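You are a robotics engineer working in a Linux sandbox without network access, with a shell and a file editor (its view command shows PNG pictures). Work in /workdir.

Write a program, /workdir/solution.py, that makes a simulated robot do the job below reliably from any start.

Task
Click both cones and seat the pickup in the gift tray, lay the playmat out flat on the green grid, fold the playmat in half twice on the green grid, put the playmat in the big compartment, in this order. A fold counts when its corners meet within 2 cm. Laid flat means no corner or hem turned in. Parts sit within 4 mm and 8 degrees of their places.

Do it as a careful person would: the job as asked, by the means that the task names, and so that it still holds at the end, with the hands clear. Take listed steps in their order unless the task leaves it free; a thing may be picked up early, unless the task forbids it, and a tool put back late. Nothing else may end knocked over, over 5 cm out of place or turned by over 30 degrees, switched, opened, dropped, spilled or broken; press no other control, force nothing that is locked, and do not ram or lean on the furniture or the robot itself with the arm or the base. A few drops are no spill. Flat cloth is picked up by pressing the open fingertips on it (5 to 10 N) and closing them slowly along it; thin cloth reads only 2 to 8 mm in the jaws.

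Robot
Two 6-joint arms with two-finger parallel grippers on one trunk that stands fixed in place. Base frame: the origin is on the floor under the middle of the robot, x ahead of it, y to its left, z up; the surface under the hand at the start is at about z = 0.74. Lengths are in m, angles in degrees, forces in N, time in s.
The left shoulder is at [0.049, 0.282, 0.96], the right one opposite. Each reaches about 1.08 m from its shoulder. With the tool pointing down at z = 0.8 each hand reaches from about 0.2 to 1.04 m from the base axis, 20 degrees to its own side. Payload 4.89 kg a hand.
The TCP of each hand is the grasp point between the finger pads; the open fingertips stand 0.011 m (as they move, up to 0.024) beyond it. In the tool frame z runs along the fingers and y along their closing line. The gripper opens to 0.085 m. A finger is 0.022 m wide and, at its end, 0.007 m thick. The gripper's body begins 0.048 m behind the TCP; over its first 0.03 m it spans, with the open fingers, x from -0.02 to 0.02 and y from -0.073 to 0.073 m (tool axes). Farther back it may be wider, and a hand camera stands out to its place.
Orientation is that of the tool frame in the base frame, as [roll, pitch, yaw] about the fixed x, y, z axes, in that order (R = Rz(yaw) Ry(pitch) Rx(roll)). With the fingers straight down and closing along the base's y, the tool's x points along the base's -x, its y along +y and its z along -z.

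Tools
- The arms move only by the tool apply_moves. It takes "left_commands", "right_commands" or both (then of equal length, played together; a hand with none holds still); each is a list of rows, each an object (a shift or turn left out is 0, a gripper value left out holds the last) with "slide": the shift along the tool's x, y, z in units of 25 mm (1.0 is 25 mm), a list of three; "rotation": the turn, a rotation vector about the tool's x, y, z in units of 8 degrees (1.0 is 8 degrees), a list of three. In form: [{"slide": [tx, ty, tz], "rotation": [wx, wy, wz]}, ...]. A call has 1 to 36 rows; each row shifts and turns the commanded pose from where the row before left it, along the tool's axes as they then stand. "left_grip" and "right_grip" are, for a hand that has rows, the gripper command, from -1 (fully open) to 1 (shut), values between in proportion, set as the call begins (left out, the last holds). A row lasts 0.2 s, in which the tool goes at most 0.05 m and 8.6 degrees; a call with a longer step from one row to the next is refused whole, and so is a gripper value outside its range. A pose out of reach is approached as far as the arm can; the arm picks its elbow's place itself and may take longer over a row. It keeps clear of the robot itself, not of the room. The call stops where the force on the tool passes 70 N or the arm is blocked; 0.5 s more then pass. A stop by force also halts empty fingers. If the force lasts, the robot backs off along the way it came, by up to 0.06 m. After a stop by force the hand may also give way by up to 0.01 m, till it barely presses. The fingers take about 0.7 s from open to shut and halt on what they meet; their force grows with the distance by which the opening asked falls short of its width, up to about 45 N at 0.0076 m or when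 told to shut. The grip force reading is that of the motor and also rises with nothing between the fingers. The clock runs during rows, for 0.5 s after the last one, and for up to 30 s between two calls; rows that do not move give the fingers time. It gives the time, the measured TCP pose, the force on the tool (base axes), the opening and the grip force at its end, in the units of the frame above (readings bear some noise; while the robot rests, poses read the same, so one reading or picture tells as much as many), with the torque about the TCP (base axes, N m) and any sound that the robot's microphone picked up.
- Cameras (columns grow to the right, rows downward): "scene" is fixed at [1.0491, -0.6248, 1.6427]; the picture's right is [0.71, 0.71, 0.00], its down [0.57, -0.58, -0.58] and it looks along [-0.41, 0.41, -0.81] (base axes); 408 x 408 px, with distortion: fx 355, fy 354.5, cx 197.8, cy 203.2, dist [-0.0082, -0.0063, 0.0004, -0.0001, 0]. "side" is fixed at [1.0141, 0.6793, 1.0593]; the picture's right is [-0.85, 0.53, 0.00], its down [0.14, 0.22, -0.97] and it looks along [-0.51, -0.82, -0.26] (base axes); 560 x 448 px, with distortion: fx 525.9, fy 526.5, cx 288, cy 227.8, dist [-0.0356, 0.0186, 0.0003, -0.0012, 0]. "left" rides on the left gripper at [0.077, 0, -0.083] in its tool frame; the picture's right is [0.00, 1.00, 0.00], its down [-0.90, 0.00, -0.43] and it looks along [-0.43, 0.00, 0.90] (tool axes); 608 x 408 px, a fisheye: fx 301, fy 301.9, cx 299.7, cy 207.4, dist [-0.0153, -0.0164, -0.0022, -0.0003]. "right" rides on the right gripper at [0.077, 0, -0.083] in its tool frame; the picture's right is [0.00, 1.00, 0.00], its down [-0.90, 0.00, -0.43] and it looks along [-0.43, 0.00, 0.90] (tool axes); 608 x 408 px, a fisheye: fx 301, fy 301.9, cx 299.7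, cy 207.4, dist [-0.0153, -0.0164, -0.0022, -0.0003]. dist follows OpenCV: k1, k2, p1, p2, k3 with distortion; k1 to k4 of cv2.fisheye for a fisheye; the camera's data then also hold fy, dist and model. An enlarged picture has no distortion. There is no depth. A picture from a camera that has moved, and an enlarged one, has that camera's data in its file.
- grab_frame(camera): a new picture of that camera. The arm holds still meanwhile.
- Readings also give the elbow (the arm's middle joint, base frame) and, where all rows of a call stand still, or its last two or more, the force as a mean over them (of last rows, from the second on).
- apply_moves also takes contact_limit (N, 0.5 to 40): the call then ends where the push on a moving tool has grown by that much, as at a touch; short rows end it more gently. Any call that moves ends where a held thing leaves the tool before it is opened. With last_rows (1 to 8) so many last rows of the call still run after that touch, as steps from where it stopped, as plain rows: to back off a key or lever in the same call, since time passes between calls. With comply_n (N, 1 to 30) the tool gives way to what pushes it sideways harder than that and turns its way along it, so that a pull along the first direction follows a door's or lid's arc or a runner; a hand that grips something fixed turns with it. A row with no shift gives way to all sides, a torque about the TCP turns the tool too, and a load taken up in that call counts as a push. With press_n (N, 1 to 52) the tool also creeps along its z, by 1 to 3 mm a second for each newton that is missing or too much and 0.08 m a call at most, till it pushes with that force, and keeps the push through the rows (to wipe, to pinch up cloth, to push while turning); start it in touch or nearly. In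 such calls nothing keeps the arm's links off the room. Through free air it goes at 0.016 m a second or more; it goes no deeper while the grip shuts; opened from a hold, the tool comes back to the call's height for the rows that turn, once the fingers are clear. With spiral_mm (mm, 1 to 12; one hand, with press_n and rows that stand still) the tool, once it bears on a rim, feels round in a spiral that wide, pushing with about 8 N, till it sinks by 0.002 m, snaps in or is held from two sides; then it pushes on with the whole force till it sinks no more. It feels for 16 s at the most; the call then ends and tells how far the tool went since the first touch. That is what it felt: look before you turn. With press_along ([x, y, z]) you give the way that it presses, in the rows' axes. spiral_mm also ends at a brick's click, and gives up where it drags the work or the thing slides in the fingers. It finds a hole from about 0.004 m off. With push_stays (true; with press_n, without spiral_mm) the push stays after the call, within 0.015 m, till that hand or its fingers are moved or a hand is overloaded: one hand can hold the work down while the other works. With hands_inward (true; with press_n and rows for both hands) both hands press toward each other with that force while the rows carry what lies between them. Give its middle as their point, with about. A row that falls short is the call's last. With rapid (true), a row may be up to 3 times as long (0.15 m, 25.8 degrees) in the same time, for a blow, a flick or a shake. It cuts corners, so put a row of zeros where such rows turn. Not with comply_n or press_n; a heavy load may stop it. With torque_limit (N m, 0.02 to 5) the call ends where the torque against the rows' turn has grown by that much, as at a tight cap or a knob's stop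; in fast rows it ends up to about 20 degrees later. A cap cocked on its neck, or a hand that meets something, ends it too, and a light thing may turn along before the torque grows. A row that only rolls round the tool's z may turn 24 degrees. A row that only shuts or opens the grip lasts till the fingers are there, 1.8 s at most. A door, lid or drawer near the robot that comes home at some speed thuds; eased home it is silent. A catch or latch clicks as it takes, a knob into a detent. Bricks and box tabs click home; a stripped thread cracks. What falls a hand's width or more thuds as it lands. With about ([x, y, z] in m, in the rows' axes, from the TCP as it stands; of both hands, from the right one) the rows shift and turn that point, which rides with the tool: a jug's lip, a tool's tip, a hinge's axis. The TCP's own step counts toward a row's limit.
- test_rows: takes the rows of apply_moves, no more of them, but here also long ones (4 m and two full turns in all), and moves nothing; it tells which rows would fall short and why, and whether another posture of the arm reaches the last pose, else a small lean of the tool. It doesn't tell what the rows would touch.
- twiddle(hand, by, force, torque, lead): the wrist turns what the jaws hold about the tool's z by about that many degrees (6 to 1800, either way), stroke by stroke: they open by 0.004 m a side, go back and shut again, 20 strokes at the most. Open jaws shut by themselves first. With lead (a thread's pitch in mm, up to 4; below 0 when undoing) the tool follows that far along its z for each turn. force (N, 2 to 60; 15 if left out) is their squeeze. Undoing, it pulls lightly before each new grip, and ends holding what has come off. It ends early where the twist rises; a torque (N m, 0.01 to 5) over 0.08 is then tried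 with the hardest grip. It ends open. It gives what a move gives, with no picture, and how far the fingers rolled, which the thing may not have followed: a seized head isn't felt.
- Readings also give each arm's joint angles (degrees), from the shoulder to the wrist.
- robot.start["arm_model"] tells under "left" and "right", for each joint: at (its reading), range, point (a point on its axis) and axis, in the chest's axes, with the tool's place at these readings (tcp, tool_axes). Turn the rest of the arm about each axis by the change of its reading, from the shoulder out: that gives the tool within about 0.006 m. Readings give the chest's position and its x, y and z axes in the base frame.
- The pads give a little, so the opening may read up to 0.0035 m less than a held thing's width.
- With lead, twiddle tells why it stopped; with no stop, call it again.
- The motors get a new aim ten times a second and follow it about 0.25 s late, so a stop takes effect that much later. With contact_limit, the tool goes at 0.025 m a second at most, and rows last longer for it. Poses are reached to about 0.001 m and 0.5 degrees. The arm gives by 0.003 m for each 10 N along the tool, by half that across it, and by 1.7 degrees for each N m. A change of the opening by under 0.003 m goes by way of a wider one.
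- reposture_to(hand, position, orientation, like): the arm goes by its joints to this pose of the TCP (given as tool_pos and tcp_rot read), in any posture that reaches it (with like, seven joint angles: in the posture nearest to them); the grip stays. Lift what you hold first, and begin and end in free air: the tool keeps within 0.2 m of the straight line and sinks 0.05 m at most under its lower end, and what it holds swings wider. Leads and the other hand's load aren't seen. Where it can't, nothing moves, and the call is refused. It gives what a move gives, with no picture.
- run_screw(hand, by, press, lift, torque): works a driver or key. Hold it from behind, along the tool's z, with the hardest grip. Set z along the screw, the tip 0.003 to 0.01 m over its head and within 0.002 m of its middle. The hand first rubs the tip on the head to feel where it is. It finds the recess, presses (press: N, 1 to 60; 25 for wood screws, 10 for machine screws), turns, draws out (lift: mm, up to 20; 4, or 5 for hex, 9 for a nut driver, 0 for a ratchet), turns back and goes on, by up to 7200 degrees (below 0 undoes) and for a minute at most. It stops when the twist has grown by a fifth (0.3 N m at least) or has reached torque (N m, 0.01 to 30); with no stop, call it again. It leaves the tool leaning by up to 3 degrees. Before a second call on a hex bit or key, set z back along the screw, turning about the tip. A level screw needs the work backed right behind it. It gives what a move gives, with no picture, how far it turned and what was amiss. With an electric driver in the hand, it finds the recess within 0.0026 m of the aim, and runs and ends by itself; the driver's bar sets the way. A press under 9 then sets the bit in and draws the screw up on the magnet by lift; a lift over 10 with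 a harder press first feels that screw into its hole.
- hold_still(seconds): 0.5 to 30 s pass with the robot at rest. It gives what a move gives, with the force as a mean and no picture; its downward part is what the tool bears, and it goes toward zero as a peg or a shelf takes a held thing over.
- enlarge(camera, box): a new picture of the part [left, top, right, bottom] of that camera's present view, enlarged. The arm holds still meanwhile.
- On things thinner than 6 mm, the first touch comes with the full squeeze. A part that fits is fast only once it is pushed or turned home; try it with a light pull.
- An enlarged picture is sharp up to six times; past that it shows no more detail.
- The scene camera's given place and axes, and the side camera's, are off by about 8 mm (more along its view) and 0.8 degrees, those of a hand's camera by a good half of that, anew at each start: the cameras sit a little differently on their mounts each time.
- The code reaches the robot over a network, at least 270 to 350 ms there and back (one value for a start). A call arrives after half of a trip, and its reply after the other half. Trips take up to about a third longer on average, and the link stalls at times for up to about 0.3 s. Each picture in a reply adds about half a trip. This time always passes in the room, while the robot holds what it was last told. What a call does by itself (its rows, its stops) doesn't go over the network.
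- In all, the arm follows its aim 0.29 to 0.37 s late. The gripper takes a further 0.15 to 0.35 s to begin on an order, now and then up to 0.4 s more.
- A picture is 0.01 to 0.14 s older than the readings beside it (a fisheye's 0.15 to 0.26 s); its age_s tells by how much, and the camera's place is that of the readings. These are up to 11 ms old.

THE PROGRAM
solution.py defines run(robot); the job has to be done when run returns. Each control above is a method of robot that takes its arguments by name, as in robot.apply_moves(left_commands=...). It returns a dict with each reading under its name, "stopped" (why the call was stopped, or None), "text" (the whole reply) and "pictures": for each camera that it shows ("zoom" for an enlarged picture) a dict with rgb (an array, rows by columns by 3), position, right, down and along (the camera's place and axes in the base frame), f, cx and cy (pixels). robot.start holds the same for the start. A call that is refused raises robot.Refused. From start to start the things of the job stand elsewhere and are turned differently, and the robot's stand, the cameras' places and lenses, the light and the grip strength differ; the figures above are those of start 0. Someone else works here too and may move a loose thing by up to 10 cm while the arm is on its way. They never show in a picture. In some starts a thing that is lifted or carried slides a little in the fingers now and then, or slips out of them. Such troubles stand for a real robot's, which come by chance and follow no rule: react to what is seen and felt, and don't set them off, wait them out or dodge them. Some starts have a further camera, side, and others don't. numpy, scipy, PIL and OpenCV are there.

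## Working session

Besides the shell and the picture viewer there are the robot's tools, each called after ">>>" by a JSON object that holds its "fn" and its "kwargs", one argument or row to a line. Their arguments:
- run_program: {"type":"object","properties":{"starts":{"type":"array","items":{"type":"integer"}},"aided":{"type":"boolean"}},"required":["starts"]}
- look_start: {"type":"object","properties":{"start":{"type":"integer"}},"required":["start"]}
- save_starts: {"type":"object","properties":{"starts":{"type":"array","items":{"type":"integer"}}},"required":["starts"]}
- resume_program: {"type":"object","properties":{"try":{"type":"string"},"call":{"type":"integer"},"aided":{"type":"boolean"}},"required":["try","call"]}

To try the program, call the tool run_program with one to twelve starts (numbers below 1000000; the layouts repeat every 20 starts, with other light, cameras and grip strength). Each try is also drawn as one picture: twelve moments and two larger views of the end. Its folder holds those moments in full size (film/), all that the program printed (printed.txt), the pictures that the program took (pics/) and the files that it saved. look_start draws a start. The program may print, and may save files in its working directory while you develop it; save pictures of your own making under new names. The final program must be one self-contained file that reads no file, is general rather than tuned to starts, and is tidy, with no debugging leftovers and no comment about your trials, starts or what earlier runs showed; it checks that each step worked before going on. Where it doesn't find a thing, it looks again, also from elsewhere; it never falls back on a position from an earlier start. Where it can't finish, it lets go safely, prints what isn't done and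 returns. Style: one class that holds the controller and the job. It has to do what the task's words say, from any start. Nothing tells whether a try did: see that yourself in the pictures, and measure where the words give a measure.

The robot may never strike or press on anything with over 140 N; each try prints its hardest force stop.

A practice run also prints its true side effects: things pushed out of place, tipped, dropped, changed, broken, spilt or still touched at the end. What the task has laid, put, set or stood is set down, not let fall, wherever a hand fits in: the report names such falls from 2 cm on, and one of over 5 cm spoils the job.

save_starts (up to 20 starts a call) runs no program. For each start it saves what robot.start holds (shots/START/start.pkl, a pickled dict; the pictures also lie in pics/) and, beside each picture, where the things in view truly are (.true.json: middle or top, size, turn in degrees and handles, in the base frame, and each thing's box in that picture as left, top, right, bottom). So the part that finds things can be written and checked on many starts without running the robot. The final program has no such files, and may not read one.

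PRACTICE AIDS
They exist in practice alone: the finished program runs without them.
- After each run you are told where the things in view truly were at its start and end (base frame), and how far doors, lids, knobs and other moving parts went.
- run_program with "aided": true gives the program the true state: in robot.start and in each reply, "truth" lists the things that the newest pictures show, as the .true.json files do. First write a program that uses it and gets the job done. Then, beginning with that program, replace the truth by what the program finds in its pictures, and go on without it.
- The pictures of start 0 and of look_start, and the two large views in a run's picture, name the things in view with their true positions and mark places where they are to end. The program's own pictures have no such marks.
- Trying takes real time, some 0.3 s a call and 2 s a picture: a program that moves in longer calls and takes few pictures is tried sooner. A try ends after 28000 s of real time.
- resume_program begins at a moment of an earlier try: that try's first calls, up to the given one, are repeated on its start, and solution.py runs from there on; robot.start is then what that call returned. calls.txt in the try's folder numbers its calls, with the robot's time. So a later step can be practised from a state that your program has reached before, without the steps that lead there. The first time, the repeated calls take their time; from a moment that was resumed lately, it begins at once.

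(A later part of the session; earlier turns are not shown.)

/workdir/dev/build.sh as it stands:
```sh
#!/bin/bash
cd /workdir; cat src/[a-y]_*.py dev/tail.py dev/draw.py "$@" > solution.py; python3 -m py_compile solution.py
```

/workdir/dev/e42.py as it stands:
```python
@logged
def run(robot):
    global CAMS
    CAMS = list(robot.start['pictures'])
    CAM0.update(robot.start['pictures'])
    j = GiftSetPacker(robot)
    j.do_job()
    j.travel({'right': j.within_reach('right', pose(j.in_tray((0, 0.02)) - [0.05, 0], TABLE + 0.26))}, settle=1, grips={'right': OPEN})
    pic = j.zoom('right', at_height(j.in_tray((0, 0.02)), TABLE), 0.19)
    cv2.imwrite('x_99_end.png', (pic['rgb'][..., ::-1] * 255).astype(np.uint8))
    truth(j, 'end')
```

```bash
cd /workdir; sed -n 330,620p src/f_mat.py
```

```text
        if outside(self.grid, GRID, chart['rim']).max() < 0.002:
            return False
        local, room = turned(chart['rim'] - self.grid[:2], -self.grid[2]), GRID / 2 - 0.012
        shift = turned(np.maximum(-room - local.min(0), 0) - np.maximum(local.max(0) - room, 0), self.grid[2])
        tips = self.four_tips(chart)
        leading = tips[np.argsort(tips @ shift)[2:]]
        self.log('onto grid', shift.round(3))
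        return self.rub([(at, at + shift) for at in leading + 0.12 * (tips.mean(0) - leading)], 3)

    def touch_up(self, chart, done):
        """Makes the next small correction that the open mat needs and notes it in done; tells whether it made one."""
        for correct, most in ((self.tauten, 6), (self.smooth, 1), (self.draw_onto_grid, 2)):
            if done.count(correct) < most and correct(chart):
                done.append(correct)
                return True
        return False

    def lay_flat(self):
        """Works on the mat till it lies flat on the grid, if possible with its pond near or to the left; gives its chart."""
        done = []
        while True:
            chart, plan = self.scan(), None
            if chart is not None and (outside(self.grid, GRID, chart['points'][chart['cloth']]) < 0).mean() > 0.4:
                if self.lies_open(chart) and (self.lays >= 4 or abs(wrap(self.box_of(chart)[0][2] + 45)) < 80):
                    if self.touch_up(chart, done):
                        continue
                    if self.lies_flat(chart):
                        return chart
                plan = self.plan_spread(chart)
            pleated = plan is not None and norm(plan['pair'][1]['tip'] - plan['pair'][-1]['tip']) < MAT[1] - 0.025
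            if pleated and done.count(self.open_hem) < 2 and self.open_hem(plan['pair'], 0.013 if self.open_hem in done else 0.024):
                done.append(self.open_hem)
                continue
            require(self.lays < 10, 'the playmat could not be laid flat')
            done, self.lays = [], self.lays + 1
            if plan is None:
                self.retrieve()
            else:
                self.spread(plan)

    # ---------------------------------------------------------- the first fold

    def halfway(self, chart, way, side, inset):
        """The point that halves the open mat's length along a direction, at this inset from its edge on one side."""
        middle, length = chart['points'][chart['cloth']].mean(0), MAT[0]
        u, v = (turned(chart['rim'] - middle, -way) * [1, side]).T
        runs = np.arange(-length / 2 - 0.04, length / 2 + 0.04, MAP_STEP)
        edge = np.array([v[np.abs(u - run) < 0.002].max(initial=0) for run in np.clip(runs, 0.04 - length / 2, length / 2 - 0.04)])
        edge = ndimage.gaussian_filter1d(edge, 8)
        line = middle + turned(np.stack([runs, side * (edge - 0.032)], 1), way)
        inside = np.flatnonzero(read(chart, 'cloth', line))
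        arc = np.append(0, np.cumsum(norm(np.diff(line, axis=0))))
        point = line[np.abs(arc - (arc[inside[0]] + arc[inside[-1]]) / 2).argmin()]
        return point + side * (0.032 - inset) * heading(way + 90)

    def plan_fold(self, chart, shifts):
        """The best way to take the open mat at both ends of its middle line and lay it down doubled, crease to the left.

        The half with the pond goes underneath if the arms allow it. shifts moves the pinch on each side ahead.
        """
        x, y = self.grid[:2]
        hang, drag, along = (MAT[0] - PINCH) / 2, 0.04, self.box_of(chart)[0][2]
        crease = np.array([x - 0.04, np.clip(-0.06, y - 0.03, y) + MAT[0] / 4 - 0.02])
        start = crease - (hang + drag) * heading(90)
        for way in (along + 180, along):
            ends = {side: self.halfway(chart, way, side, 0.02) + shifts.get(side, 0) * heading(way) for side in (1, -1)}
            way += wrap(bearing(ends[1] - ends[-1]) - 90 - way)
            final = way + wrap(90 - way)
            if abs(final - way) > 135:
                continue
            middle, half = (ends[1] + ends[-1]) / 2, norm(ends[1] - ends[-1]) / 2
            plans = []
            for grips in self.grip_choices([(middle, way), (start, final), (crease, final)], half):
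                goals, last = self.abreast(grips, middle, way, half), self.abreast(grips, crease, final, half + 0.001)
                lift = [self.lifted(goals, 0.6 * hang)] + self.swinging(grips, (middle, start), (way, final), half + 0.001, hang + 0.03)
                lay = self.laying(last, final, hang, drag) + [self.lifted(last, 0.024, 90, -0.006, 30), self.lifted(last, 0.0137, 90, 0, 40)]
                margin = self.margin([goals] + lift + lay)
                if margin > 0:
                    plans.append(((-round(min(margin, 0.01), 3), sum(abs(p[3]) for p in goals.values())),
                                  {'goals': goals, 'lift': lift, 'lay': lay, 'ends': last, 'way': way, 'grips': grips}))
            if plans:
                self.log('fold plan', round(way), min(plans, key=lambda plan: plan[0])[0])
                return min(plans, key=lambda plan: plan[0])[1]
        return None

    def lopsidedness(self, plan):
        """For each side at which a hand holds up the mat's middle: how much farther the cloth reaches ahead than behind."""
        errors = {}
        for hand, (side, _) in plan['grips'].items():
            pic = self.look(hand)
            runs, insets = np.meshgrid(np.arange(0.05, 0.22, MAP_STEP), np.arange(0, 0.02, 0.002))
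            lime = colour(pic, 'lime') & ~pic['hidden']
            errors[side] = 0
            for sense in (1, -1):
                spots = self.fingertips(hand)[:2] + turned(np.stack([sense * runs, -side * insets], -1), plan['way'])
                errors[side] += sense * runs[cleaned(sample(pic, lime, at_height(spots, TABLE + LAYER)) > 0.5, 1)].max(initial=0)
        self.log('lopsided', errors, [self.width(hand) for hand in HANDS])
        return errors

    def take_middle(self):
        """Lays the mat flat and pinches it up at both ends of its middle line, till its halves are even; gives the plan of the fold."""
        shifts = {}
        for _ in range(4):
            plan = self.plan_fold(self.lay_flat(), shifts)
            self.mark('flat')
            require(plan, 'the playmat lies out of reach for folding')
            if self.pinch(plan['goals'], 8, 0.038) and self.carry([self.lifted(plan['goals'], 0.04)], 0.08, settle=3):
                errors = {side: error for side, error in self.lopsidedness(plan).items() if abs(error) > 0.018}
                if not errors:
                    return plan
                shifts.update({side: math.copysign(0.005, error) for side, error in errors.items()})
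            if self.follow([self.lifted(plan['goals'], 0.004)], speed=0.08):
                self.rest(HANDS, 2, press_n=4)
                self.rest(HANDS, grip=0.05, press_n=4)
            self.release(HANDS, 0.05)
        raise RuntimeError('the playmat could not be taken by its middle')

    def fold_once(self):
        """Lifts the flat mat by its middle, so that its halves hang together, and lays it down; gives its chart if they are flush."""
        plan = self.take_middle()
        if not (self.carry(plan['lift'], 0.15, settle=3) and self.carry(plan['lay'], 0.1)):
            return self.lay_down(90)
        ends = plan['ends']
        self.rest(HANDS, grip=0.016)
        self.follow([self.lifted(ends, 0.042, 90, 0.028, 40), self.lifted(ends, 0.052)], speed=0.1)
        self.press([self.lifted(ends, 0.03, 90, 0.002), self.lifted(ends, 0.006, 90, 0.014)])
        chart = self.scan(2)
        self.mark('fold1')
        return chart if self.lies_folded(chart, DOUBLED, (0.076, 0.076)) else None

    # -------------------------------------- taking all layers at the table's edge

    def steer(self, at, shift, turn):
        """Presses the open fingertips of one hand on the twice folded mat, and slides and turns it with them."""
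        hand, opening = 'right', 0.07
        start = pose(at, TABLE + 4 * LAYER + 0.002 + tip_length(opening), 90 * (turn < -90))
        self.travel({hand: self.eased(hand, start + [0, 0, 0.03, 0, 0, 0])}, TABLE + 0.1, grips={hand: opening}, settle=2)
        if self.go(hand, start, speed=0.07):
            self.rest([hand], 2, press_n=7)
            self.go(hand, self.aim[hand] + np.r_[shift, 0, turn, 0, 0], speed=0.05, press_n=7, settle=1)
            self.say('steered', hand)
        self.lift_off([hand])

    def draw_to_edge(self, chart, layers):
        """Slides the folded mat toward the robot till its near end juts out over the table's edge; gives its near and far corners."""
        near, far = self.ends_of(chart)
        lengths = {side: far[side][0] - near[side][0] for side in near}
        aside = np.clip(-0.15 - near[-1][1], 0, 0.02)
        for _ in range(3):
            misses = {side: self.table_edge() - OVERHANG[layers] - near[side][0] for side in near}
            self.log('misses', misses)
            if max(map(abs, misses.values())) < (0.006 if layers == 2 else 0.0035):
                break
            if layers == 2:
                spots = {side: near[side] + (0.048, -0.022 * side) for side in near}
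                self.rub([(spot, spot + (misses[side] + math.copysign(0.0015, misses[side]), aside)) for side, spot in spots.items()], 4, layers)
            else:
                mean = (misses[1] + misses[-1]) / 2
                self.steer((near[1] + near[-1]) / 2 + (0.065, 0), (mean + math.copysign(0.0015, mean), aside),
                           math.degrees((misses[-1] - misses[1]) / norm(near[1] - near[-1])))
            chart, aside = self.scan(layers), 0
            require(chart, 'the playmat was lost from view')
            near, far = self.ends_of(chart)
            near = {side: np.array([far[side][0] - lengths[side], tip[1]]) for side, tip in near.items()}
        return near, far

    def clamp(self, ys, overhang, stances):
        """Lifts the end that juts over the table's edge on the rear fingers, at ys (hand -> y), and shuts the jaws on it.

        stances lists, best first, each hand's lean and splay. Gives the stance taken, or None if the cloth isn't held.
        """
        def at(stance, x, z, opening=0.08):
            return {hand: slanted(np.array([self.table_edge() + x, ys[hand], TABLE + z]), 0, SIDE[hand], *stance[hand], opening) for hand in ys}

        def scoop(stance):
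            low = min(0.032, 0.08 * math.sin(math.radians(min(lean for lean, _ in stance.values()))) - 0.008 - 0.004 * (len(ys) == 1))
            back = -overhang - 0.016
            return [at(stance, x, z) for x, z in ((back - 0.004, 0.1), (back, 0.04), (back, -low), (-0.008, -low), (-0.006, -0.01), (-0.003, 0.004))]

        stance = next((stance for stance in stances if self.reachable(scoop(stance) + [at(stance, -0.003, 0.004, 0)])), None)
        require(stance, "the table's edge is out of reach")
        self.log('stance', stance, ys)
        steps = scoop(stance)
        self.travel(steps[0], TABLE + 0.1, grips=dict.fromkeys(ys, 0.08))
        if self.follow(steps[1:4], speed=0.1, settle=2) and self.follow(steps[4:], speed=0.05, settle=2):
            for opening in (0.055, 0.03, 0.014, 0):
                self.follow([at(stance, -0.003, 0.004, opening)], speed=0.04, grips=dict.fromkeys(ys, opening), settle=3)
            for hand in ys: self.say('clamped', hand)
            self.jaw_shots('clamped', ys)
            if self.holds(ys):
                return stance
        self.rest(ys, grip=0.08)
        self.follow([at(stance, -overhang - 0.03, 0.004), at(stance, -overhang - 0.03, 0.1)], speed=0.08)
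        return None

    def fold_again(self, chart):
        """Clamps the near end of the doubled mat and carries it over onto the far end; gives its chart if all corners meet."""
        near, far = self.draw_to_edge(chart, 2)
        insets = {'left': 0.042, 'right': 0.018}
        ys = {hand: near[SIDE[hand]][1] - SIDE[hand] * insets[hand] for hand in HANDS}
        stance = self.clamp(ys, OVERHANG[2], [{'left': (lean + 8, 16 - splay), 'right': (lean, splay)} for lean in (34, 30, 26) for splay in (8, 0, -6)])
        if stance is None:
            return None
        starts = {hand: np.array([self.table_edge() - 0.003, ys[hand]]) for hand in HANDS}
        flaps = {'left': self.table_edge() - near[1][0], 'right': self.table_edge() - near[-1][0] - 0.009}

        def arc(*stops):
            turn = bearing(far[1] - far[-1]) - 90
            right = far[-1] + turned((-flaps['right'], insets['right'] + 0.002), turn)
            ends = {'right': right, 'left': right + turned((flaps['right'] - flaps['left'], ys['left'] - ys['right']), turn)}
            return [{hand: self.eased(hand, slanted(at_height(starts[hand] + run * (ends[hand] - starts[hand]), TABLE + height),
                                                    turn * min(run, 1), SIDE[hand], lean, stance[hand][1])) for hand in HANDS}
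                    for run, height, lean in stops]

        for stops in ([(0.2, 0.052, 20), (0.42, 0.106, 8), (0.55, 0.125, 0), (0.68, 0.117, -10), (0.84, 0.085, -20)], [(0.94, 0.042, -28)]):
            if not self.carry(arc(*stops), 0.1, settle=2):
                return self.lay_down(0)
            chart = self.chart([self.look(hand) for hand in HANDS], TABLE + LAYER)
            self.note('mid', chart)
            seen = self.tips(chart, 0) if chart else far
            far = {side: seen[side] if norm(seen[side] - far[side]) < 0.025 else far[side] for side in far}
        if not self.carry(arc((1, 0.012, -35)), 0.07, settle=2):
            return self.lay_down(0)
        self.rest(HANDS, grip=0.014)
        self.follow(arc((1.11, 0.05, -35), (1.11, 0.09, -10)), speed=0.08)
        chart = self.scan(4)
        self.mark('fold2')
        flush = self.lies_folded(chart, QUARTERED, (0.038, 0.076)) and (np.sort(self.box_of(chart)[1]) < (0.168, 0.192)).all()
        return chart if flush else None

    def plan_stow(self, at):
        """Poses that bring the folded mat, clamped at this place, over the big compartment, lay it in and leave it; None if there are none."""
        hand, hang = 'right', MAT[1] / 2 - OVERHANG[4] + 0.006
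        high, floor = hang + 0.085, TRAY_FLOOR + 0.012

        def held(xy, height, way, lean=0):
            return {hand: self.eased(hand, slanted(at_height(xy, TABLE + height), way, -1, lean))}

        lift = [held(at + (run, 0), height, 0, lean)
                for run, height, lean in ((0.015, 0.04, 22), (0.05, 0.1, 10), (0.1, hang + 0.02, 0), (0.11, high, 0))]
        for way in sorted(wrap(self.tray[2] + np.array([0, 180, 270])), key=abs):
            middle = self.compartment()[:2] + CLAMP_OFFSET * heading(way + 90)
            start, end = middle + 0.092 * heading(way), middle - 0.048 * heading(way)
            swing = [held(xy, high, turn) for xy, turn in zip(np.linspace(at + (0.11, 0), start, 7), np.linspace(0, way, 7))][1:]
            lay = [held(end + run * (start - end), floor + rise * hang, way, lean)
                   for run, rise, lean in ((1, 1.05, 0), (0.92, 0.93, 3), (0.55, 0.68, 14), (0.23, 0.38, 25), (0.05, 0.12, 30), (0, 0, 30))]
            leave = [held(end - 0.028 * heading(way), floor + height, way, lean) for height, lean in ((0.048, 30), (0.09, 10))]
            if self.reachable(lift + swing + lay + leave):
                self.log('stow plan', round(way), self.tray.round(3))
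                return lift, swing, lay, leave
        return None

    def stow(self, chart):
        """Turns the folded mat's hems to the table's edge, clamps them and lays the mat in the big compartment; tells whether it lies there."""
        hand, middle = 'right', self.box_of(chart)[0][:2]
        self.steer(middle, (self.table_edge() + 0.13 - middle[0], 0), -180)
        chart = self.scan(4)
        require(chart, 'the playmat was lost from view')
        near, _ = self.draw_to_edge(chart, 4)
        self.mark('twisted')
        at = np.array([self.table_edge() - 0.003, (near[1][1] + near[-1][1]) / 2 + CLAMP_OFFSET])
        self.go('left', *self.route('left', self.parking('left')))
        self.renew_tray(hand)
        plan = self.plan_stow(at)
        require(plan, 'the big compartment is out of reach')
        lift, swing, lay, leave = plan
        stances = [{hand: (lean, splay)} for lean in (42, 36, 30) for splay in (0, -10)]
        if not any(self.clamp({hand: at[1]}, OVERHANG[4], stances) for _ in range(2)):
            return False
        if not (self.carry(lift, 0.12, settle=2) and self.carry(swing, 0.14, settle=3) and self.carry(lay, 0.09, settle=1)):
            self.lay_down(180)
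            return False
        self.peek('laid', hand)
        self.rest([hand], grip=0.016)
        self.follow(leave, speed=0.08)
        self.mark('stowed')
        return self.lies_stowed(hand)

    def lies_stowed(self, hand):
        """Looks whether the mat lies, still folded, within the walls of the big compartment."""
        self.renew_tray(hand)
        frame = self.compartment()
        self.travel({hand: self.within_reach(hand, pose(frame[:2] - (0.06, 0), TABLE + 0.25))}, settle=1, grips={hand: OPEN})
        pic, points = self.look(hand), lattice(frame, COMPARTMENT + 0.1, 0.002)
        lime = colour(pic, 'lime') & (pic['hsv'][..., 1] > 0.25) & ~pic['hidden']
        seen = points[cleaned(sample(pic, lime, at_height(points, TABLE + TRAY_FLOOR + 4 * LAYER)) > 0.5, 1)]
        if len(seen) < 1500:
            return False
        size = sorted(cv2.minAreaRect(seen.astype(np.float32))[1])
        self.log('stowed', len(seen), np.round(size, 3), outside(frame, COMPARTMENT, seen).max().round(3))
        return outside(frame, COMPARTMENT, seen).max() < 0.006 and size[0] < 0.18 and size[1] < 0.2
```

```bash
cd /workdir; dev/build.sh dev/e42.py && python3 dev/t30.py 2>&1 | tail -15; tail -n 8 runs/049_start36/log.txt | cut -c1-220; cat dev/a53.py
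```

```text
427.7 steered right [0.4699, -0.0917, 0.7657, -2.5212, -0.0, 0.0] F [0.6, 0.1, -0.8] w 0.07 gf 0.1 ['']
429.2 misses {-1: np.float64(-0.16413160758099887), 1: np.float64(-0.15635754468133667)}
439.2 steered right [0.4699, -0.0917, 0.7657, -2.5212, -0.0, 0.0] F [0.6, 0.1, -0.8] w 0.07 gf 0.1 ['']
442.2 stow plan -31 [  0.682  -0.48  329.074]
442.2 stance {'right': (42, 0)} {'right': np.float64(-0.07673038274402355)}
459.9 clamped right [0.4103, -0.0767, 0.7618, 90.0, 0.0, -42.0] F [0.6, 0.1, -0.8] w 0.0025 gf 0.1 ['']
True
487.0 pinched right [0.7, -0.45, 0.8023, 0.0, -0.0, -0.0] F [0.6, 0.1, -0.8] w 0.0025 gf 0.1 ['']
490.1 LAY DOWN None [0.013999999999999999, 0.0025]
510.8 heap left [0.6879, -0.5032, 0.7794, 87.0, -33.0717, -22.5003] F [0.4, -0.8, 0.1] w 0.0025 gf 0.0 ['']
520.2 towed left [0.4744, -0.0802, 0.784, -0.0, 0.0, -0.0] F [0.4, -0.8, 0.1] w 0.0025 gf 0.0 ['']
522.8 smooth [0.558 0.013]
530.6 LAY DOWN None [0.005999999999999998, 0.044]
549.4 wall right [0.7606, -0.3485, 0.782, -30.9258, -0.0, 0.0] F [0.6, 0.1, -0.8] w 0.0025 gf 0.1 ['']
551.9 slid right [0.7606, -0.4485, 0.782, -30.9258, -0.0, 0.0] F [0.6, 0.1, -0.8] w 0.0025 gf 0.1 ['']
  File "solution.py", line 1680, in lay_flat
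    require(self.lays < 10, 'the playmat could not be laid flat')
            ^^^^^^^^^
AttributeError: 'GiftSetPacker' object has no attribute 'lays'

Not done: folding and stowing the playmat, the last check of the parts ('GiftSetPacker' object has no attribute 'lays').
247.2 call 118 pic 40 end TRUE [[750, 194, 1], [557, -29, 20], [624, -13, 1], [829, -27, 8]] 0.42
wall 689 Wed Dec 23 01:53:31 2026
import sys, re, glob, ast, numpy as np, itertools
keys = sys.argv[2].split(',')
for f in sorted(glob.glob(f'runs/{int(sys.argv[1]):03d}_start*/log.txt')):
    out = []
    for l in open(f):
        m = re.search(r'(\w+) TRUE (\[\[.*\]\])', l)
        if m and m.group(1).split('_')[-1] in keys:
            c = np.array(ast.literal_eval(m.group(2)), float)
            g = sorted(round(np.linalg.norm(c[a] - c[b])) for a, b in itertools.combinations(range(4), 2))
            tag = m.group(1).split('_')[-1]
            out.append(f'{tag} {g[-1]}' if g[-1] < 150 else f'{tag} {g[:2]}' if g[0] < 150 else f'{tag} d{round(np.linalg.norm(c[0]-c[2])-np.linalg.norm(c[1]-c[3]))}')
        elif 'VARIANT' in l: out.append(l[8:].strip().replace("'", ''))
        elif ' clamped ' in l: out.append('w%.1f' % (1000 * float(re.search(r' w (\S+)', l).group(1))))
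        elif re.search('GIVE UP|FAILED|Error|SLIP|blocked|SHORT', l): out.append('!' + l.strip()[:60])
        elif 'spread plan' in l: out.append('S')
        elif 'lopsided' in l: out.append('L' + ','.join(str(round(float(x) * 1000)) for x in re.findall(r'float64\((\S+?)\)', l)))
    print(f.split('/')[1][4:], ' '.join(out))
```

>>> {"fn": "run_program", "kwargs": {
  "starts": [21,25,30,31,32,34,35,37,28,36,22,39],
  "aided": true
}}

```text
start 21: the program ran to its end; ended at 657 s after 316 calls; force stops 0; side effects: none; picture: runs/050_start21/film.png
truly, at the start (base frame, m): gift tray middle [0.74, -0.462, 0.76], turned -163.0 degrees; mini pickup middle [0.562, 0.309, 0.753], turned 61.0 degrees; traffic cone middle [0.689, -0.042, 0.76], turned -100.0 degrees; traffic cone middle [0.58, 0.043, 0.76], turned -3.0 degrees; playmat middle [0.843, 0.22, 0.76], its own corners [[0.8, 0.329, 0.745], [0.768, 0.154, 0.746], [0.886, 0.109, 0.778], [0.926, 0.294, 0.745]], 29% lying open; green grid top [0.7, -0.09, 0.74], turned 90.0 degrees; big compartment top [0.751, -0.499, 0.744], turned -163.0 degrees; toy tray middle [0.662, 0.254, 0.746], turned -88.0 degrees; yellow plug middle [0.545, 0.477, 0.746], turned 0.0 degrees; red plug middle [0.645, 0.482, 0.746], turned 0.0 degrees
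truly, at the end (base frame, m): gift tray middle [0.735, -0.46, 0.76], turned -162.0 degrees; mini pickup middle [0.699, -0.352, 0.775], turned -162.0 degrees; traffic cone middle [0.626, -0.376, 0.79], turned -100.0 degrees; traffic cone middle [0.775, -0.328, 0.79], turned -3.0 degrees; playmat middle [0.751, -0.494, 0.749], its own corners [[0.647, -0.442, 0.745], [0.662, -0.439, 0.745], [0.657, -0.439, 0.751], [0.66, -0.429, 0.747]], 27% lying open; green grid top [0.7, -0.09, 0.74], turned 90.0 degrees; big compartment top [0.747, -0.497, 0.744], turned -162.0 degrees; yellow plug middle [0.545, 0.477, 0.746], turned 0.0 degrees; black plug middle [0.595, 0.525, 0.746], turned 0.0 degrees; red plug middle [0.645, 0.482, 0.746], turned 0.0 degrees; green plug middle [0.695, 0.507, 0.746], turned 0.0 degrees; toy tray middle [0.663, 0.254, 0.746], turned -88.0 degrees
truly, parts that move: supply switch turns from -12 (shut) to 12 (open) degrees: -12 at the start, -12 to -12 on the way, -12 at the end

start 25: the program ran to its end; ended at 635 s after 313 calls; force stops 0; side effects: none; picture: runs/050_start25/film.png
truly, at the start (base frame, m): gift tray middle [0.533, -0.251, 0.76], turned 43.0 degrees; mini pickup middle [0.515, 0.098, 0.753], turned 82.0 degrees; traffic cone middle [0.506, 0.021, 0.76], turned 158.0 degrees; traffic cone middle [0.511, 0.424, 0.764], turned -141.0 degrees; playmat middle [0.743, 0.285, 0.76], its own corners [[0.74, 0.403, 0.745], [0.651, 0.248, 0.746], [0.747, 0.167, 0.778], [0.846, 0.328, 0.745]], 29% lying open; green grid top [0.55, 0.01, 0.74], turned 90.0 degrees; big compartment top [0.507, -0.223, 0.744], turned 43.0 degrees; toy tray middle [0.496, 0.355, 0.746], turned -84.0 degrees;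 mat tray middle [0.744, 0.289, 0.757], turned -125.0 degrees; red plug middle [0.495, 0.583, 0.746], turned 0.0 degrees; yellow plug middle [0.395, 0.578, 0.746], turned 0.0 degrees; green plug middle [0.545, 0.608, 0.746], turned 0.0 degrees; black plug middle [0.445, 0.625, 0.746], turned 0.0 degrees
truly, at the end (base frame, m): gift tray middle [0.533, -0.249, 0.76], turned 43.0 degrees; mini pickup middle [0.611, -0.332, 0.775], turned 43.0 degrees; traffic cone middle [0.554, -0.386, 0.79], turned 149.0 degrees; traffic cone middle [0.668, -0.28, 0.79], turned -75.0 degrees; playmat middle [0.511, -0.217, 0.748], its own corners [[0.518, -0.102, 0.746], [0.517, -0.112, 0.745], [0.521, -0.109, 0.751], [0.518, -0.106, 0.748]], 27% lying open; green grid top [0.55, 0.01, 0.74], turned 90.0 degrees; big compartment top [0.507, -0.221, 0.744], turned 43.0 degrees; yellow plug middle [0.395, 0.578, 0.746], turned 0.0 degrees; red plug middle [0.495, 0.583, 0.746], turned 0.0 degrees; black plug middle [0.445, 0.625, 0.746], turned 0.0 degrees; toy tray middle [0.496, 0.355, 0.746], turned -84.0 degrees; green plug middle [0.545, 0.608, 0.746], turned 0.0 degrees; supply switch middle [0.69, 0.67, 0.815], turned to -12.0 degrees (shut -12.0, open 12.0)
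truly, parts that move: supply switch turns from -12 (shut) to 12 (open) degrees: -12 at the start, -12 to -12 on the way, -12 at the end

start 30: the program ran to its end; ended at 727 s after 349 calls; force stops 0; side effects: none; picture: runs/050_start30/film.png
truly, at the start (base frame, m): gift tray middle [0.651, -0.315, 0.76], turned -24.0 degrees; mini pickup middle [0.51, 0.494, 0.753], turned 16.0 degrees; traffic cone middle [0.51, 0.03, 0.76], turned 170.0 degrees; traffic cone middle [0.508, 0.175, 0.76], turned 120.0 degrees; playmat middle [0.864, 0.277, 0.76], its own corners [[0.77, 0.347, 0.745], [0.837, 0.181, 0.746], [0.96, 0.206, 0.778], [0.895, 0.384, 0.745]], 29% lying open; green grid top [0.65, 0.01, 0.74], turned 90.0 degrees; big compartment top [0.666, -0.28, 0.744], turned -24.0 degrees; toy tray middle [0.604, 0.321, 0.746], turned -70.0 degrees; red plug middle [0.595, 0.582, 0.746], turned 0.0 degrees; yellow plug middle [0.495, 0.577, 0.746], turned 0.0 degrees; green plug middle [0.645, 0.607, 0.746], turned 0.0 degrees; black plug middle [0.545, 0.625, 0.746], turned 0.0 degrees; mat tray middle [0.862, 0.279, 0.757], turned -74.0 degrees
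truly, at the end (base frame, m): gift tray middle [0.648, -0.314, 0.76], turned -24.0 degrees; mini pickup middle [0.604, -0.418, 0.775], turned -25.0 degrees; traffic cone middle [0.673, -0.45, 0.79], turned 166.0 degrees; traffic cone middle [0.53, -0.386, 0.79], turned 120.0 degrees; playmat middle [0.669, -0.276, 0.752], its own corners [[0.63, -0.174, 0.747], [0.63, -0.182, 0.745], [0.64, -0.174, 0.75], [0.63, -0.173, 0.748]], 27% lying open; green grid top [0.65, 0.01, 0.74], turned 90.0 degrees; big compartment top [0.664, -0.279, 0.744], turned -24.0 degrees; yellow plug middle [0.495, 0.577, 0.746], turned 0.0 degrees; black plug middle [0.545, 0.625, 0.746], turned 0.0 degrees; red plug middle [0.595, 0.582, 0.746], turned 0.0 degrees; green plug middle [0.645, 0.607, 0.746], turned 0.0 degrees; toy tray middle [0.604, 0.321, 0.746], turned -70.0 degrees
truly, parts that move: supply switch turns from -12 (shut) to 12 (open) degrees: -12 at the start, -12 to -12 on the way, -12 at the end

start 31: the program ran to its end; ended at 837 s after 395 calls; force stops 0; side effects: none; picture: runs/050_start31/film.png
truly, at the start (base frame, m): gift tray middle [0.643, -0.153, 0.76], turned 164.0 degrees; mini pickup middle [0.64, 0.133, 0.753], turned -47.0 degrees; traffic cone middle [0.708, 0.174, 0.76], turned 159.0 degrees; traffic cone middle [0.547, 0.268, 0.76], turned -67.0 degrees; playmat middle [0.921, 0.222, 0.76], its own corners [[0.885, 0.334, 0.745], [0.843, 0.161, 0.746], [0.957, 0.109, 0.778], [1.008, 0.291, 0.745]], 29% lying open; green grid top [0.7, -0.04, 0.74], turned 90.0 degrees; big compartment top [0.633, -0.19, 0.744], turned 164.0 degrees; toy tray middle [0.683, 0.326, 0.746], turned -85.0 degrees; red plug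 middle [0.645, 0.532, 0.746], turned 0.0 degrees; yellow plug middle [0.545, 0.527, 0.746], turned 0.0 degrees; green plug middle [0.695, 0.557, 0.746], turned 0.0 degrees; black plug middle [0.595, 0.575, 0.746], turned 0.0 degrees; supply switch middle [0.841, 0.62, 0.815], turned to -12.0 degrees (shut -12.0, open 12.0)
truly, at the end (base frame, m): gift tray middle [0.644, -0.148, 0.76], turned 163.0 degrees; mini pickup middle [0.677, -0.039, 0.775], turned 163.0 degrees; traffic cone middle [0.751, -0.061, 0.79], turned 171.0 degrees; traffic cone middle [0.602, -0.016, 0.79], turned -68.0 degrees; playmat middle [0.632, -0.176, 0.753], its own corners [[0.574, -0.11, 0.745], [0.585, -0.129, 0.745], [0.589, -0.081, 0.755], [0.591, -0.082, 0.748]], 25% lying open; green grid top [0.7, -0.04, 0.74], turned 90.0 degrees; big compartment top [0.633, -0.185, 0.744], turned 163.0 degrees; yellow plug middle [0.545, 0.527, 0.746], turned 0.0 degrees; black plug middle [0.595, 0.575, 0.746], turned 0.0 degrees; red plug middle [0.645, 0.532, 0.746], turned 0.0 degrees; green plug middle [0.695, 0.557, 0.746], turned 0.0 degrees; toy tray middle [0.683, 0.326, 0.746], turned -85.0 degrees
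truly, parts that move: supply switch turns from -12 (shut) to 12 (open) degrees: -12 at the start, -12 to -12 on the way, -12 at the end

start 32: the program ran to its end; ended at 583 s after 291 calls; force stops 0; side effects: none; picture: runs/050_start32/film.png
truly, at the start (base frame, m): gift tray middle [0.577, -0.056, 0.76], turned -171.0 degrees; mini pickup middle [0.403, 0.363, 0.753], turned 52.0 degrees; traffic cone middle [0.502, 0.209, 0.76], turned 74.0 degrees; traffic cone middle [0.377, 0.188, 0.76], turned 119.0 degrees; playmat middle [0.707, 0.317, 0.76], its own corners [[0.652, 0.422, 0.745], [0.64, 0.244, 0.746], [0.762, 0.212, 0.778], [0.781, 0.4, 0.745]], 29% lying open; green grid top [0.55, 0.01, 0.74], turned 90.0 degrees; big compartment top [0.584, -0.094, 0.744], turned -171.0 degrees; supply switch middle [0.691, 0.67, 0.815], turned to -12.0 degrees (shut -12.0, open 12.0); toy tray middle [0.522, 0.356, 0.746], turned -96.0 degrees; mat tray middle [0.706, 0.32, 0.757], turned -99.0 degrees; green plug middle [0.545, 0.607, 0.746], turned 0.0 degrees; red plug middle [0.495, 0.582, 0.746], turned 0.0 degrees; black plug middle [0.445, 0.625, 0.746], turned 0.0 degrees; yellow plug middle [0.395, 0.577, 0.746], turned 0.0 degrees
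truly, at the end (base frame, m): gift tray middle [0.58, -0.058, 0.76], turned -170.0 degrees; mini pickup middle [0.562, 0.053, 0.775], turned -170.0 degrees; traffic cone middle [0.638, 0.067, 0.79], turned 34.0 degrees; traffic cone middle [0.484, 0.041, 0.79], turned 119.0 degrees; playmat middle [0.586, -0.088, 0.749], its own corners [[0.491, -0.02, 0.745], [0.499, -0.028, 0.745], [0.502, -0.022, 0.751], [0.5, -0.019, 0.747]], 27% lying open; green grid top [0.55, 0.01, 0.74], turned 90.0 degrees; big compartment top [0.586, -0.096, 0.744], turned -170.0 degrees; yellow plug middle [0.395, 0.577, 0.746], turned 0.0 degrees; red plug middle [0.495, 0.582, 0.746], turned 0.0 degrees; black plug middle [0.445, 0.625, 0.746], turned 0.0 degrees; green plug middle [0.545, 0.607, 0.746], turned 0.0 degrees; toy tray middle [0.522, 0.356, 0.746], turned -96.0 degrees; supply switch middle [0.691, 0.67, 0.815], turned to -12.0 degrees (shut -12.0, open 12.0); mat tray middle [0.706, 0.316, 0.757], turned -99.0 degrees
truly, parts that move: supply switch turns from -12 (shut) to 12 (open) degrees: -12 at the start, -12 to -12 on the way, -12 at the end

start 34: the program ran to its end; ended at 556 s after 277 calls; force stops 0; side effects: none; picture: runs/050_start34/film.png
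truly, at the start (base frame, m): gift tray middle [0.649, -0.231, 0.76], turned 6.0 degrees; mini pickup middle [0.751, 0.162, 0.753], turned 120.0 degrees; traffic cone middle [0.601, 0.501, 0.76], turned 121.0 degrees; traffic cone middle [0.717, -0.009, 0.76], turned -129.0 degrees; playmat middle [0.915, 0.324, 0.76], its own corners [[0.826, 0.402, 0.745], [0.878, 0.231, 0.746], [1.004, 0.245, 0.778], [0.954, 0.428, 0.745]], 29% lying open; green grid top [0.7, 0.01, 0.74], turned 90.0 degrees; big compartment top [0.645, -0.193, 0.744], turned 6.0 degrees; toy tray middle [0.636, 0.254, 0.746], turned -79.0 degrees; red plug middle [0.645, 0.582, 0.746], turned 0.0 degrees; yellow plug middle [0.545, 0.577, 0.746], turned 0.0 degrees; green plug middle [0.695, 0.607, 0.746], turned 0.0 degrees; black plug middle [0.595, 0.625, 0.746], turned 0.0 degrees; supply switch middle [0.841, 0.67, 0.815], turned to -12.0 degrees (shut -12.0, open 12.0); mat tray middle [0.913, 0.327, 0.757], turned -79.0 degrees
truly, at the end (base frame, m): gift tray middle [0.648, -0.235, 0.76], turned 6.0 degrees; mini pickup middle [0.663, -0.347, 0.775], turned 7.0 degrees; traffic cone middle [0.739, -0.339, 0.79], turned 121.0 degrees; traffic cone middle [0.584, -0.356, 0.79], turned -141.0 degrees; playmat middle [0.64, -0.189, 0.749], its own corners [[0.555, -0.111, 0.748], [0.56, -0.116, 0.746], [0.563, -0.114, 0.754], [0.56, -0.117, 0.75]], 27% lying open; green grid top [0.7, 0.01, 0.74], turned 90.0 degrees; big compartment top [0.644, -0.196, 0.744], turned 6.0 degrees; yellow plug middle [0.545, 0.577, 0.746], turned 0.0 degrees; black plug middle [0.595, 0.625, 0.746], turned 0.0 degrees; red plug middle [0.645, 0.582, 0.746], turned 0.0 degrees; green plug middle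 [0.695, 0.607, 0.746], turned 0.0 degrees; toy tray middle [0.636, 0.254, 0.746], turned -79.0 degrees
truly, parts that move: supply switch turns from -12 (shut) to 12 (open) degrees: -12 at the start, -12 to -12 on the way, -12 at the end

start 35: the program ran to its end; ended at 839 s after 380 calls; force stops 0; side effects: none; picture: runs/050_start35/film.png
truly, at the start (base frame, m): gift tray middle [0.613, -0.143, 0.76], turned 7.0 degrees; mini pickup middle [0.613, 0.183, 0.753], turned -71.0 degrees; traffic cone middle [0.5, 0.448, 0.76], turned -36.0 degrees; traffic cone middle [0.489, 0.154, 0.76], turned 127.0 degrees; playmat middle [0.796, 0.361, 0.76], its own corners [[0.702, 0.432, 0.745], [0.767, 0.266, 0.746], [0.891, 0.289, 0.778], [0.828, 0.468, 0.745]], 29% lying open; green grid top [0.65, 0.06, 0.74], turned 90.0 degrees; big compartment top [0.609, -0.105, 0.744], turned 7.0 degrees; toy tray middle [0.61, 0.4, 0.746], turned -90.0 degrees; mat tray middle [0.794, 0.363, 0.757], turned -74.0 degrees; red plug middle [0.595, 0.632, 0.746], turned 0.0 degrees; green plug middle [0.645, 0.657, 0.746], turned 0.0 degrees; yellow plug middle [0.495, 0.627, 0.746], turned 0.0 degrees; black plug middle [0.545, 0.675, 0.746], turned 0.0 degrees; supply switch middle [0.791, 0.72, 0.815], turned to -12.0 degrees (shut -12.0, open 12.0)
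truly, at the end (base frame, m): gift tray middle [0.614, -0.148, 0.76], turned 7.0 degrees; mini pickup middle [0.629, -0.261, 0.775], turned 7.0 degrees; traffic cone middle [0.551, -0.27, 0.79], turned -36.0 degrees; traffic cone middle [0.706, -0.251, 0.79], turned 129.0 degrees; playmat middle [0.609, -0.105, 0.749], its own corners [[0.519, -0.035, 0.747], [0.527, -0.038, 0.746], [0.525, -0.034, 0.751], [0.522, -0.034, 0.749]], 28% lying open; green grid top [0.65, 0.06, 0.74], turned 90.0 degrees; big compartment top [0.61, -0.11, 0.744], turned 7.0 degrees; yellow plug middle [0.495, 0.627, 0.746], turned 0.0 degrees; toy tray middle [0.61, 0.4, 0.746], turned -90.0 degrees; black plug middle [0.545, 0.675, 0.746], turned 0.0 degrees; red plug middle [0.595, 0.632, 0.746], turned 0.0 degrees; green plug middle [0.645, 0.657, 0.746], turned 0.0 degrees
truly, parts that move: supply switch turns from -12 (shut) to 12 (open) degrees: -12 at the start, -12 to -12 on the way, -12 at the end

start 37: the program ran to its end; ended at 1146 s after 516 calls; force stops 0; side effects: none; picture: runs/050_start37/film.png
truly, at the start (base frame, m): gift tray middle [0.789, -0.392, 0.76], turned -103.0 degrees; mini pickup middle [0.568, 0.279, 0.753], turned 76.0 degrees; traffic cone middle [0.578, 0.053, 0.76], turned 8.0 degrees; traffic cone middle [0.692, 0.123, 0.76], turned 58.0 degrees; playmat middle [0.853, 0.224, 0.76], its own corners [[0.76, 0.297, 0.745], [0.822, 0.129, 0.746], [0.946, 0.15, 0.778], [0.887, 0.33, 0.745]], 28% lying open; green grid top [0.7, -0.04, 0.74], turned 90.0 degrees; big compartment top [0.827, -0.401, 0.744], turned -103.0 degrees; toy tray middle [0.67, 0.307, 0.746], turned -91.0 degrees; red plug middle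 [0.645, 0.533, 0.746], turned 0.0 degrees; green plug middle [0.695, 0.558, 0.746], turned 0.0 degrees; yellow plug middle [0.545, 0.528, 0.746], turned 0.0 degrees; black plug middle [0.595, 0.575, 0.746], turned 0.0 degrees; supply switch middle [0.84, 0.62, 0.815], turned to -12.0 degrees (shut -12.0, open 12.0); mat tray middle [0.851, 0.226, 0.757], turned -75.0 degrees
truly, at the end (base frame, m): gift tray middle [0.792, -0.393, 0.76], turned -103.0 degrees; mini pickup middle [0.678, -0.369, 0.775], turned -102.0 degrees; traffic cone middle [0.663, -0.444, 0.79], turned 9.0 degrees; traffic cone middle [0.697, -0.292, 0.79], turned 37.0 degrees; playmat middle [0.831, -0.402, 0.75], its own corners [[0.933, -0.347, 0.754], [0.908, -0.364, 0.745], [0.908, -0.355, 0.772], [0.928, -0.348, 0.754]], 26% lying open; green grid top [0.7, -0.04, 0.74], turned 90.0 degrees; big compartment top [0.829, -0.401, 0.744], turned -103.0 degrees; yellow plug middle [0.545, 0.528, 0.746], turned 0.0 degrees; black plug middle [0.595, 0.575, 0.746], turned 0.0 degrees; red plug middle [0.645, 0.533, 0.746], turned 0.0 degrees; green plug middle [0.695, 0.558, 0.746], turned 0.0 degrees; toy tray middle [0.67, 0.307, 0.746], turned -91.0 degrees
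truly, parts that move: supply switch turns from -12 (shut) to 12 (open) degrees: -12 at the start, -12 to -12 on the way, -12 at the end

start 28: the program ran to its end; ended at 574 s after 282 calls; force stops 0; side effects: none; picture: runs/050_start28/film.png
truly, at the start (base frame, m): gift tray middle [0.597, -0.21, 0.76], turned -105.0 degrees; mini pickup middle [0.534, 0.012, 0.753], turned 41.0 degrees; traffic cone middle [0.488, 0.31, 0.76], turned -104.0 degrees; traffic cone middle [0.542, 0.101, 0.76], turned 13.0 degrees; playmat middle [0.819, 0.234, 0.76], its own corners [[0.737, 0.319, 0.745], [0.777, 0.145, 0.746], [0.902, 0.149, 0.778], [0.867, 0.335, 0.745]], 29% lying open; green grid top [0.6, -0.09, 0.74], turned 90.0 degrees; big compartment top [0.634, -0.22, 0.744], turned -105.0 degrees; supply switch middle [0.74, 0.57, 0.815], turned to -12.0 degrees (shut -12.0, open 12.0); green plug middle [0.595, 0.508, 0.746], turned 0.0 degrees; red plug middle [0.545, 0.483, 0.746], turned 0.0 degrees; toy tray middle [0.593, 0.247, 0.746], turned -90.0 degrees; black plug middle [0.495, 0.525, 0.746], turned 0.0 degrees; mat tray middle [0.818, 0.237, 0.757], turned -83.0 degrees; yellow plug middle [0.445, 0.478, 0.746], turned 0.0 degrees
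truly, at the end (base frame, m): gift tray middle [0.597, -0.209, 0.76], turned -105.0 degrees; mini pickup middle [0.487, -0.18, 0.775], turned -105.0 degrees; traffic cone middle [0.467, -0.255, 0.79], turned -95.0 degrees; traffic cone middle [0.508, -0.104, 0.79], turned 3.0 degrees; playmat middle [0.637, -0.227, 0.749], its own corners [[0.74, -0.174, 0.746], [0.734, -0.178, 0.745], [0.736, -0.18, 0.75], [0.735, -0.175, 0.748]], 27% lying open; green grid top [0.6, -0.09, 0.74], turned 90.0 degrees; big compartment top [0.634, -0.219, 0.744], turned -105.0 degrees; yellow plug middle [0.445, 0.478, 0.746], turned 0.0 degrees; black plug middle [0.495, 0.525, 0.746], turned 0.0 degrees; red plug middle [0.545, 0.483, 0.746], turned 0.0 degrees; green plug middle [0.595, 0.508, 0.746], turned 0.0 degrees; supply switch middle [0.74, 0.57, 0.815], turned to -12.0 degrees (shut -12.0, open 12.0); toy tray middle [0.593, 0.247, 0.746], turned -90.0 degrees
truly, parts that move: supply switch turns from -12 (shut) to 12 (open) degrees: -12 at the start, -12 to -12 on the way, -12 at the end

start 36: the program ran to its end; ended at 579 s after 267 calls; force stops 0; side effects: none; picture: runs/050_start36/film.png
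truly, at the start (base frame, m): gift tray middle [0.657, -0.196, 0.76], turned -171.0 degrees; mini pickup middle [0.496, 0.271, 0.753], turned -15.0 degrees; traffic cone middle [0.673, 0.199, 0.76], turned 109.0 degrees; traffic cone middle [0.483, -0.048, 0.76], turned 108.0 degrees; playmat middle [0.888, 0.286, 0.76], its own corners [[0.792, 0.355, 0.745], [0.861, 0.19, 0.746], [0.984, 0.216, 0.778], [0.918, 0.393, 0.745]], 29% lying open; green grid top [0.65, 0.01, 0.74], turned 90.0 degrees; big compartment top [0.663, -0.234, 0.744], turned -171.0 degrees; toy tray middle [0.628, 0.345, 0.746], turned -81.0 degrees; yellow plug middle [0.495, 0.577, 0.746], turned 0.0 degrees; red plug middle [0.595, 0.582, 0.746], turned 0.0 degrees; black plug middle [0.545, 0.625, 0.746], turned 0.0 degrees; green plug middle [0.645, 0.607, 0.746], turned 0.0 degrees
truly, at the end (base frame, m): gift tray middle [0.656, -0.204, 0.76], turned -171.0 degrees; mini pickup middle [0.637, -0.093, 0.775], turned -171.0 degrees; traffic cone middle [0.561, -0.104, 0.79], turned 118.0 degrees; traffic cone middle [0.715, -0.079, 0.79], turned 108.0 degrees; playmat middle [0.66, -0.241, 0.75], its own corners [[0.57, -0.175, 0.75], [0.572, -0.179, 0.745], [0.577, -0.17, 0.754], [0.571, -0.172, 0.75]], 27% lying open; green grid top [0.65, 0.01, 0.74], turned 90.0 degrees; big compartment top [0.662, -0.242, 0.744], turned -171.0 degrees; yellow plug middle [0.495, 0.577, 0.746], turned 0.0 degrees; black plug middle [0.545, 0.625, 0.746], turned 0.0 degrees; red plug middle [0.595, 0.582, 0.746], turned 0.0 degrees; green plug middle [0.645, 0.607, 0.746], turned 0.0 degrees; toy tray middle [0.628, 0.345, 0.746], turned -81.0 degrees
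truly, parts that move: supply switch turns from -12 (shut) to 12 (open) degrees: -12 at the start, -12 to -12 on the way, -12 at the end

start 22: the program ran to its end; ended at 587 s after 277 calls; force stops 0; side effects: none; picture: runs/050_start22/film.png
truly, at the start (base frame, m): gift tray middle [0.624, -0.431, 0.76], turned -109.0 degrees; mini pickup middle [0.47, 0.164, 0.753], turned -56.0 degrees; traffic cone middle [0.464, 0.362, 0.76], turned -154.0 degrees; traffic cone middle [0.427, -0.098, 0.76], turned -95.0 degrees; playmat middle [0.832, 0.215, 0.76], its own corners [[0.763, 0.311, 0.745], [0.777, 0.132, 0.746], [0.902, 0.119, 0.778], [0.894, 0.308, 0.745]], 29% lying open; green grid top [0.6, -0.09, 0.74], turned 90.0 degrees; big compartment top [0.661, -0.444, 0.744], turned -109.0 degrees; toy tray middle [0.565, 0.162, 0.746], turned -90.0 degrees; mat tray middle [0.831, 0.218, 0.757], turned -91.0 degrees
truly, at the end (base frame, m): gift tray middle [0.625, -0.431, 0.76], turned -109.0 degrees; mini pickup middle [0.517, -0.396, 0.775], turned -108.0 degrees; traffic cone middle [0.492, -0.469, 0.79], turned -166.0 degrees; traffic cone middle [0.542, -0.321, 0.79], turned -95.0 degrees; playmat middle [0.665, -0.441, 0.749], its own corners [[0.766, -0.389, 0.747], [0.76, -0.391, 0.745], [0.767, -0.403, 0.749], [0.766, -0.399, 0.748]], 27% lying open; green grid top [0.6, -0.09, 0.74], turned 90.0 degrees; big compartment top [0.661, -0.444, 0.744], turned -109.0 degrees; yellow plug middle [0.445, 0.477, 0.746], turned 0.0 degrees; black plug middle [0.495, 0.525, 0.746], turned 0.0 degrees; red plug middle [0.545, 0.482, 0.746], turned 0.0 degrees; green plug middle [0.595, 0.507, 0.746], turned 0.0 degrees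; supply switch middle [0.741, 0.57, 0.815], turned to -12.0 degrees (shut -12.0, open 12.0)
truly, parts that move: supply switch turns from -12 (shut) to 12 (open) degrees: -12 at the start, -12 to -12 on the way, -12 at the end

start 39: the program ran to its end; ended at 571 s after 277 calls; force stops 0; side effects: none; picture: runs/050_start39/film.png
truly, at the start (base frame, m): gift tray middle [0.73, -0.484, 0.76], turned -173.0 degrees; mini pickup middle [0.669, 0.293, 0.757], turned -95.0 degrees; traffic cone middle [0.67, 0.211, 0.764], turned -77.0 degrees; traffic cone middle [0.578, 0.064, 0.76], turned -94.0 degrees; playmat middle [0.887, 0.205, 0.76], its own corners [[0.864, 0.321, 0.745], [0.802, 0.153, 0.746], [0.91, 0.089, 0.778], [0.981, 0.264, 0.745]], 29% lying open; green grid top [0.7, -0.09, 0.74], turned 90.0 degrees; big compartment top [0.734, -0.523, 0.744], turned -173.0 degrees; toy tray middle [0.673, 0.295, 0.746], turned -80.0 degrees
truly, at the end (base frame, m): gift tray middle [0.731, -0.485, 0.76], turned -173.0 degrees; mini pickup middle [0.715, -0.373, 0.775], turned -173.0 degrees; traffic cone middle [0.639, -0.382, 0.79], turned -82.0 degrees; traffic cone middle [0.794, -0.362, 0.79], turned -95.0 degrees; playmat middle [0.731, -0.515, 0.75], its own corners [[0.641, -0.444, 0.746], [0.645, -0.45, 0.745], [0.655, -0.444, 0.75], [0.644, -0.453, 0.748]], 26% lying open; green grid top [0.7, -0.09, 0.74], turned 90.0 degrees; big compartment top [0.736, -0.523, 0.744], turned -173.0 degrees; yellow plug middle [0.545, 0.478, 0.746], turned 0.0 degrees; black plug middle [0.595, 0.525, 0.746], turned 0.0 degrees; red plug middle [0.645, 0.483, 0.746], turned 0.0 degrees; green plug middle [0.695, 0.508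, 0.746], turned 0.0 degrees; toy tray middle [0.673, 0.295, 0.746], turned -80.0 degrees
truly, parts that move: supply switch turns from -12 (shut) to 12 (open) degrees: -12 at the start, -12 to -12 on the way, -12 at the end
```

```bash
cd /workdir; sed -i "s/'GIVE UP|FAILED|Error|SLIP|blocked|SHORT'/'GIVE UP|FAILED|Error|SLIP|blocked|SHORT|LAY DOWN|START OVER|PROBLEM|Not done'/" dev/a53.py; python3 dev/a53.py 50 flat,fold1,fold2,twisted,stowed,end; grep -h "stowed [0-9]" runs/050_*/log.txt; tail -qn1 runs/050_*/printed.txt | cut -c1-200
```

```text
start21 !127.4 SLIP stopped in row 8 (right hand): the held thing lef S S flat d-1 L1,-2 fold1 [15, 17] w2.9 w3.5 fold2 14 twisted 15 w4.3 stowed 20 end 18
start22 S S flat d0 L-3,5 fold1 [4, 7] w2.9 w2.3 fold2 8 twisted 12 w4.7 stowed 14 end 14
start25 !151.3 SLIP stopped in row 15 (right hand): the held thing le S S flat d6 L0,2 fold1 [3, 9] w2.8 w2.7 fold2 8 twisted 9 w4.7 stowed 10 end 10
start28 S S flat d5 L0,5 fold1 [3, 7] w2.9 w3.0 fold2 6 twisted 10 w3.9 stowed 8 end 8
start30 !33.0 SLIP stopped in row 8 (right hand): the held thing left S S S S S S flat d-2 L0,6 fold1 [4, 7] w2.9 w3.5 fold2 10 twisted 15 w4.5 stowed 14 end 14
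start31 S S S S S S S flat d7 L0,5 fold1 [4, 9] w2.6 w2.4 fold2 9 twisted 11 w4.2 stowed 49 end 49
start32 S S S S flat d4 L-6,-1 fold1 [8, 9] w3.0 w2.5 fold2 12 twisted 14 w5.0 stowed 13 end 13
start34 S S flat d-2 L-1,10 fold1 [4, 8] w3.0 w2.3 fold2 8 twisted 9 w4.6 stowed 10 end 10
start35 S S S S S !381.2 SLIP stopped in row 13 (left hand): the held thing lef !382.8 LAY DOWN stopped in row 13 (left hand): the held thing S S S S S flat d-2 L8,3 fold1 [6, 9] w3.8 w2.8 fold2 9 !725.5 SLIP stopped in row 3 (right hand): the held thing lef twisted 8 w6.2 stowed 9 end 9
start36 S S S flat d-5 L0,4 fold1 [2, 8] w3.4 w3.0 fold2 7 twisted 14 w5.6 stowed 14 end 14
start37 !35.9 SLIP stopped in row 12 (right hand): the held thing lef S S S S S flat d2 L14,5 fold1 [14, 25] !539.8 START OVER S S S S !722.1 LAY DOWN None [0.0032, 0.0] S S S S S flat d-7 L4,-1 fold1 [29, 32] w2.7 w2.6 fold2 35 twisted 39 w4.5 stowed 32 end 32
start39 !113.6 SLIP stopped in row 14 (left hand): the held thing lef S S flat d2 L-1,8 fold1 [6, 7] w3.4 w2.9 fold2 9 !474.0 SLIP stopped in row 3 (right hand): the held thing lef twisted 16 w4.7 stowed 15 end 15
626.4 stowed 3025 [0.158 0.174] -0.023
554.6 stowed 2954 [0.149 0.189] -0.009
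602.6 stowed 2967 [0.152 0.185] -0.015
540.9 stowed 2960 [0.155 0.185] -0.007
696.0 stowed 3025 [0.157 0.174] -0.015
801.6 stowed 2817 [0.157 0.161] -0.012
543.4 stowed 3029 [0.155 0.173] -0.013
523.8 stowed 3069 [0.152 0.18 ] -0.013
804.8 stowed 3046 [0.155 0.178] -0.015
543.9 stowed 3154 [0.154 0.182] -0.018
1113.5 stowed 2824 [0.148 0.177] -0.019
553.3 stowed 3104 [0.153 0.173] -0.015
```

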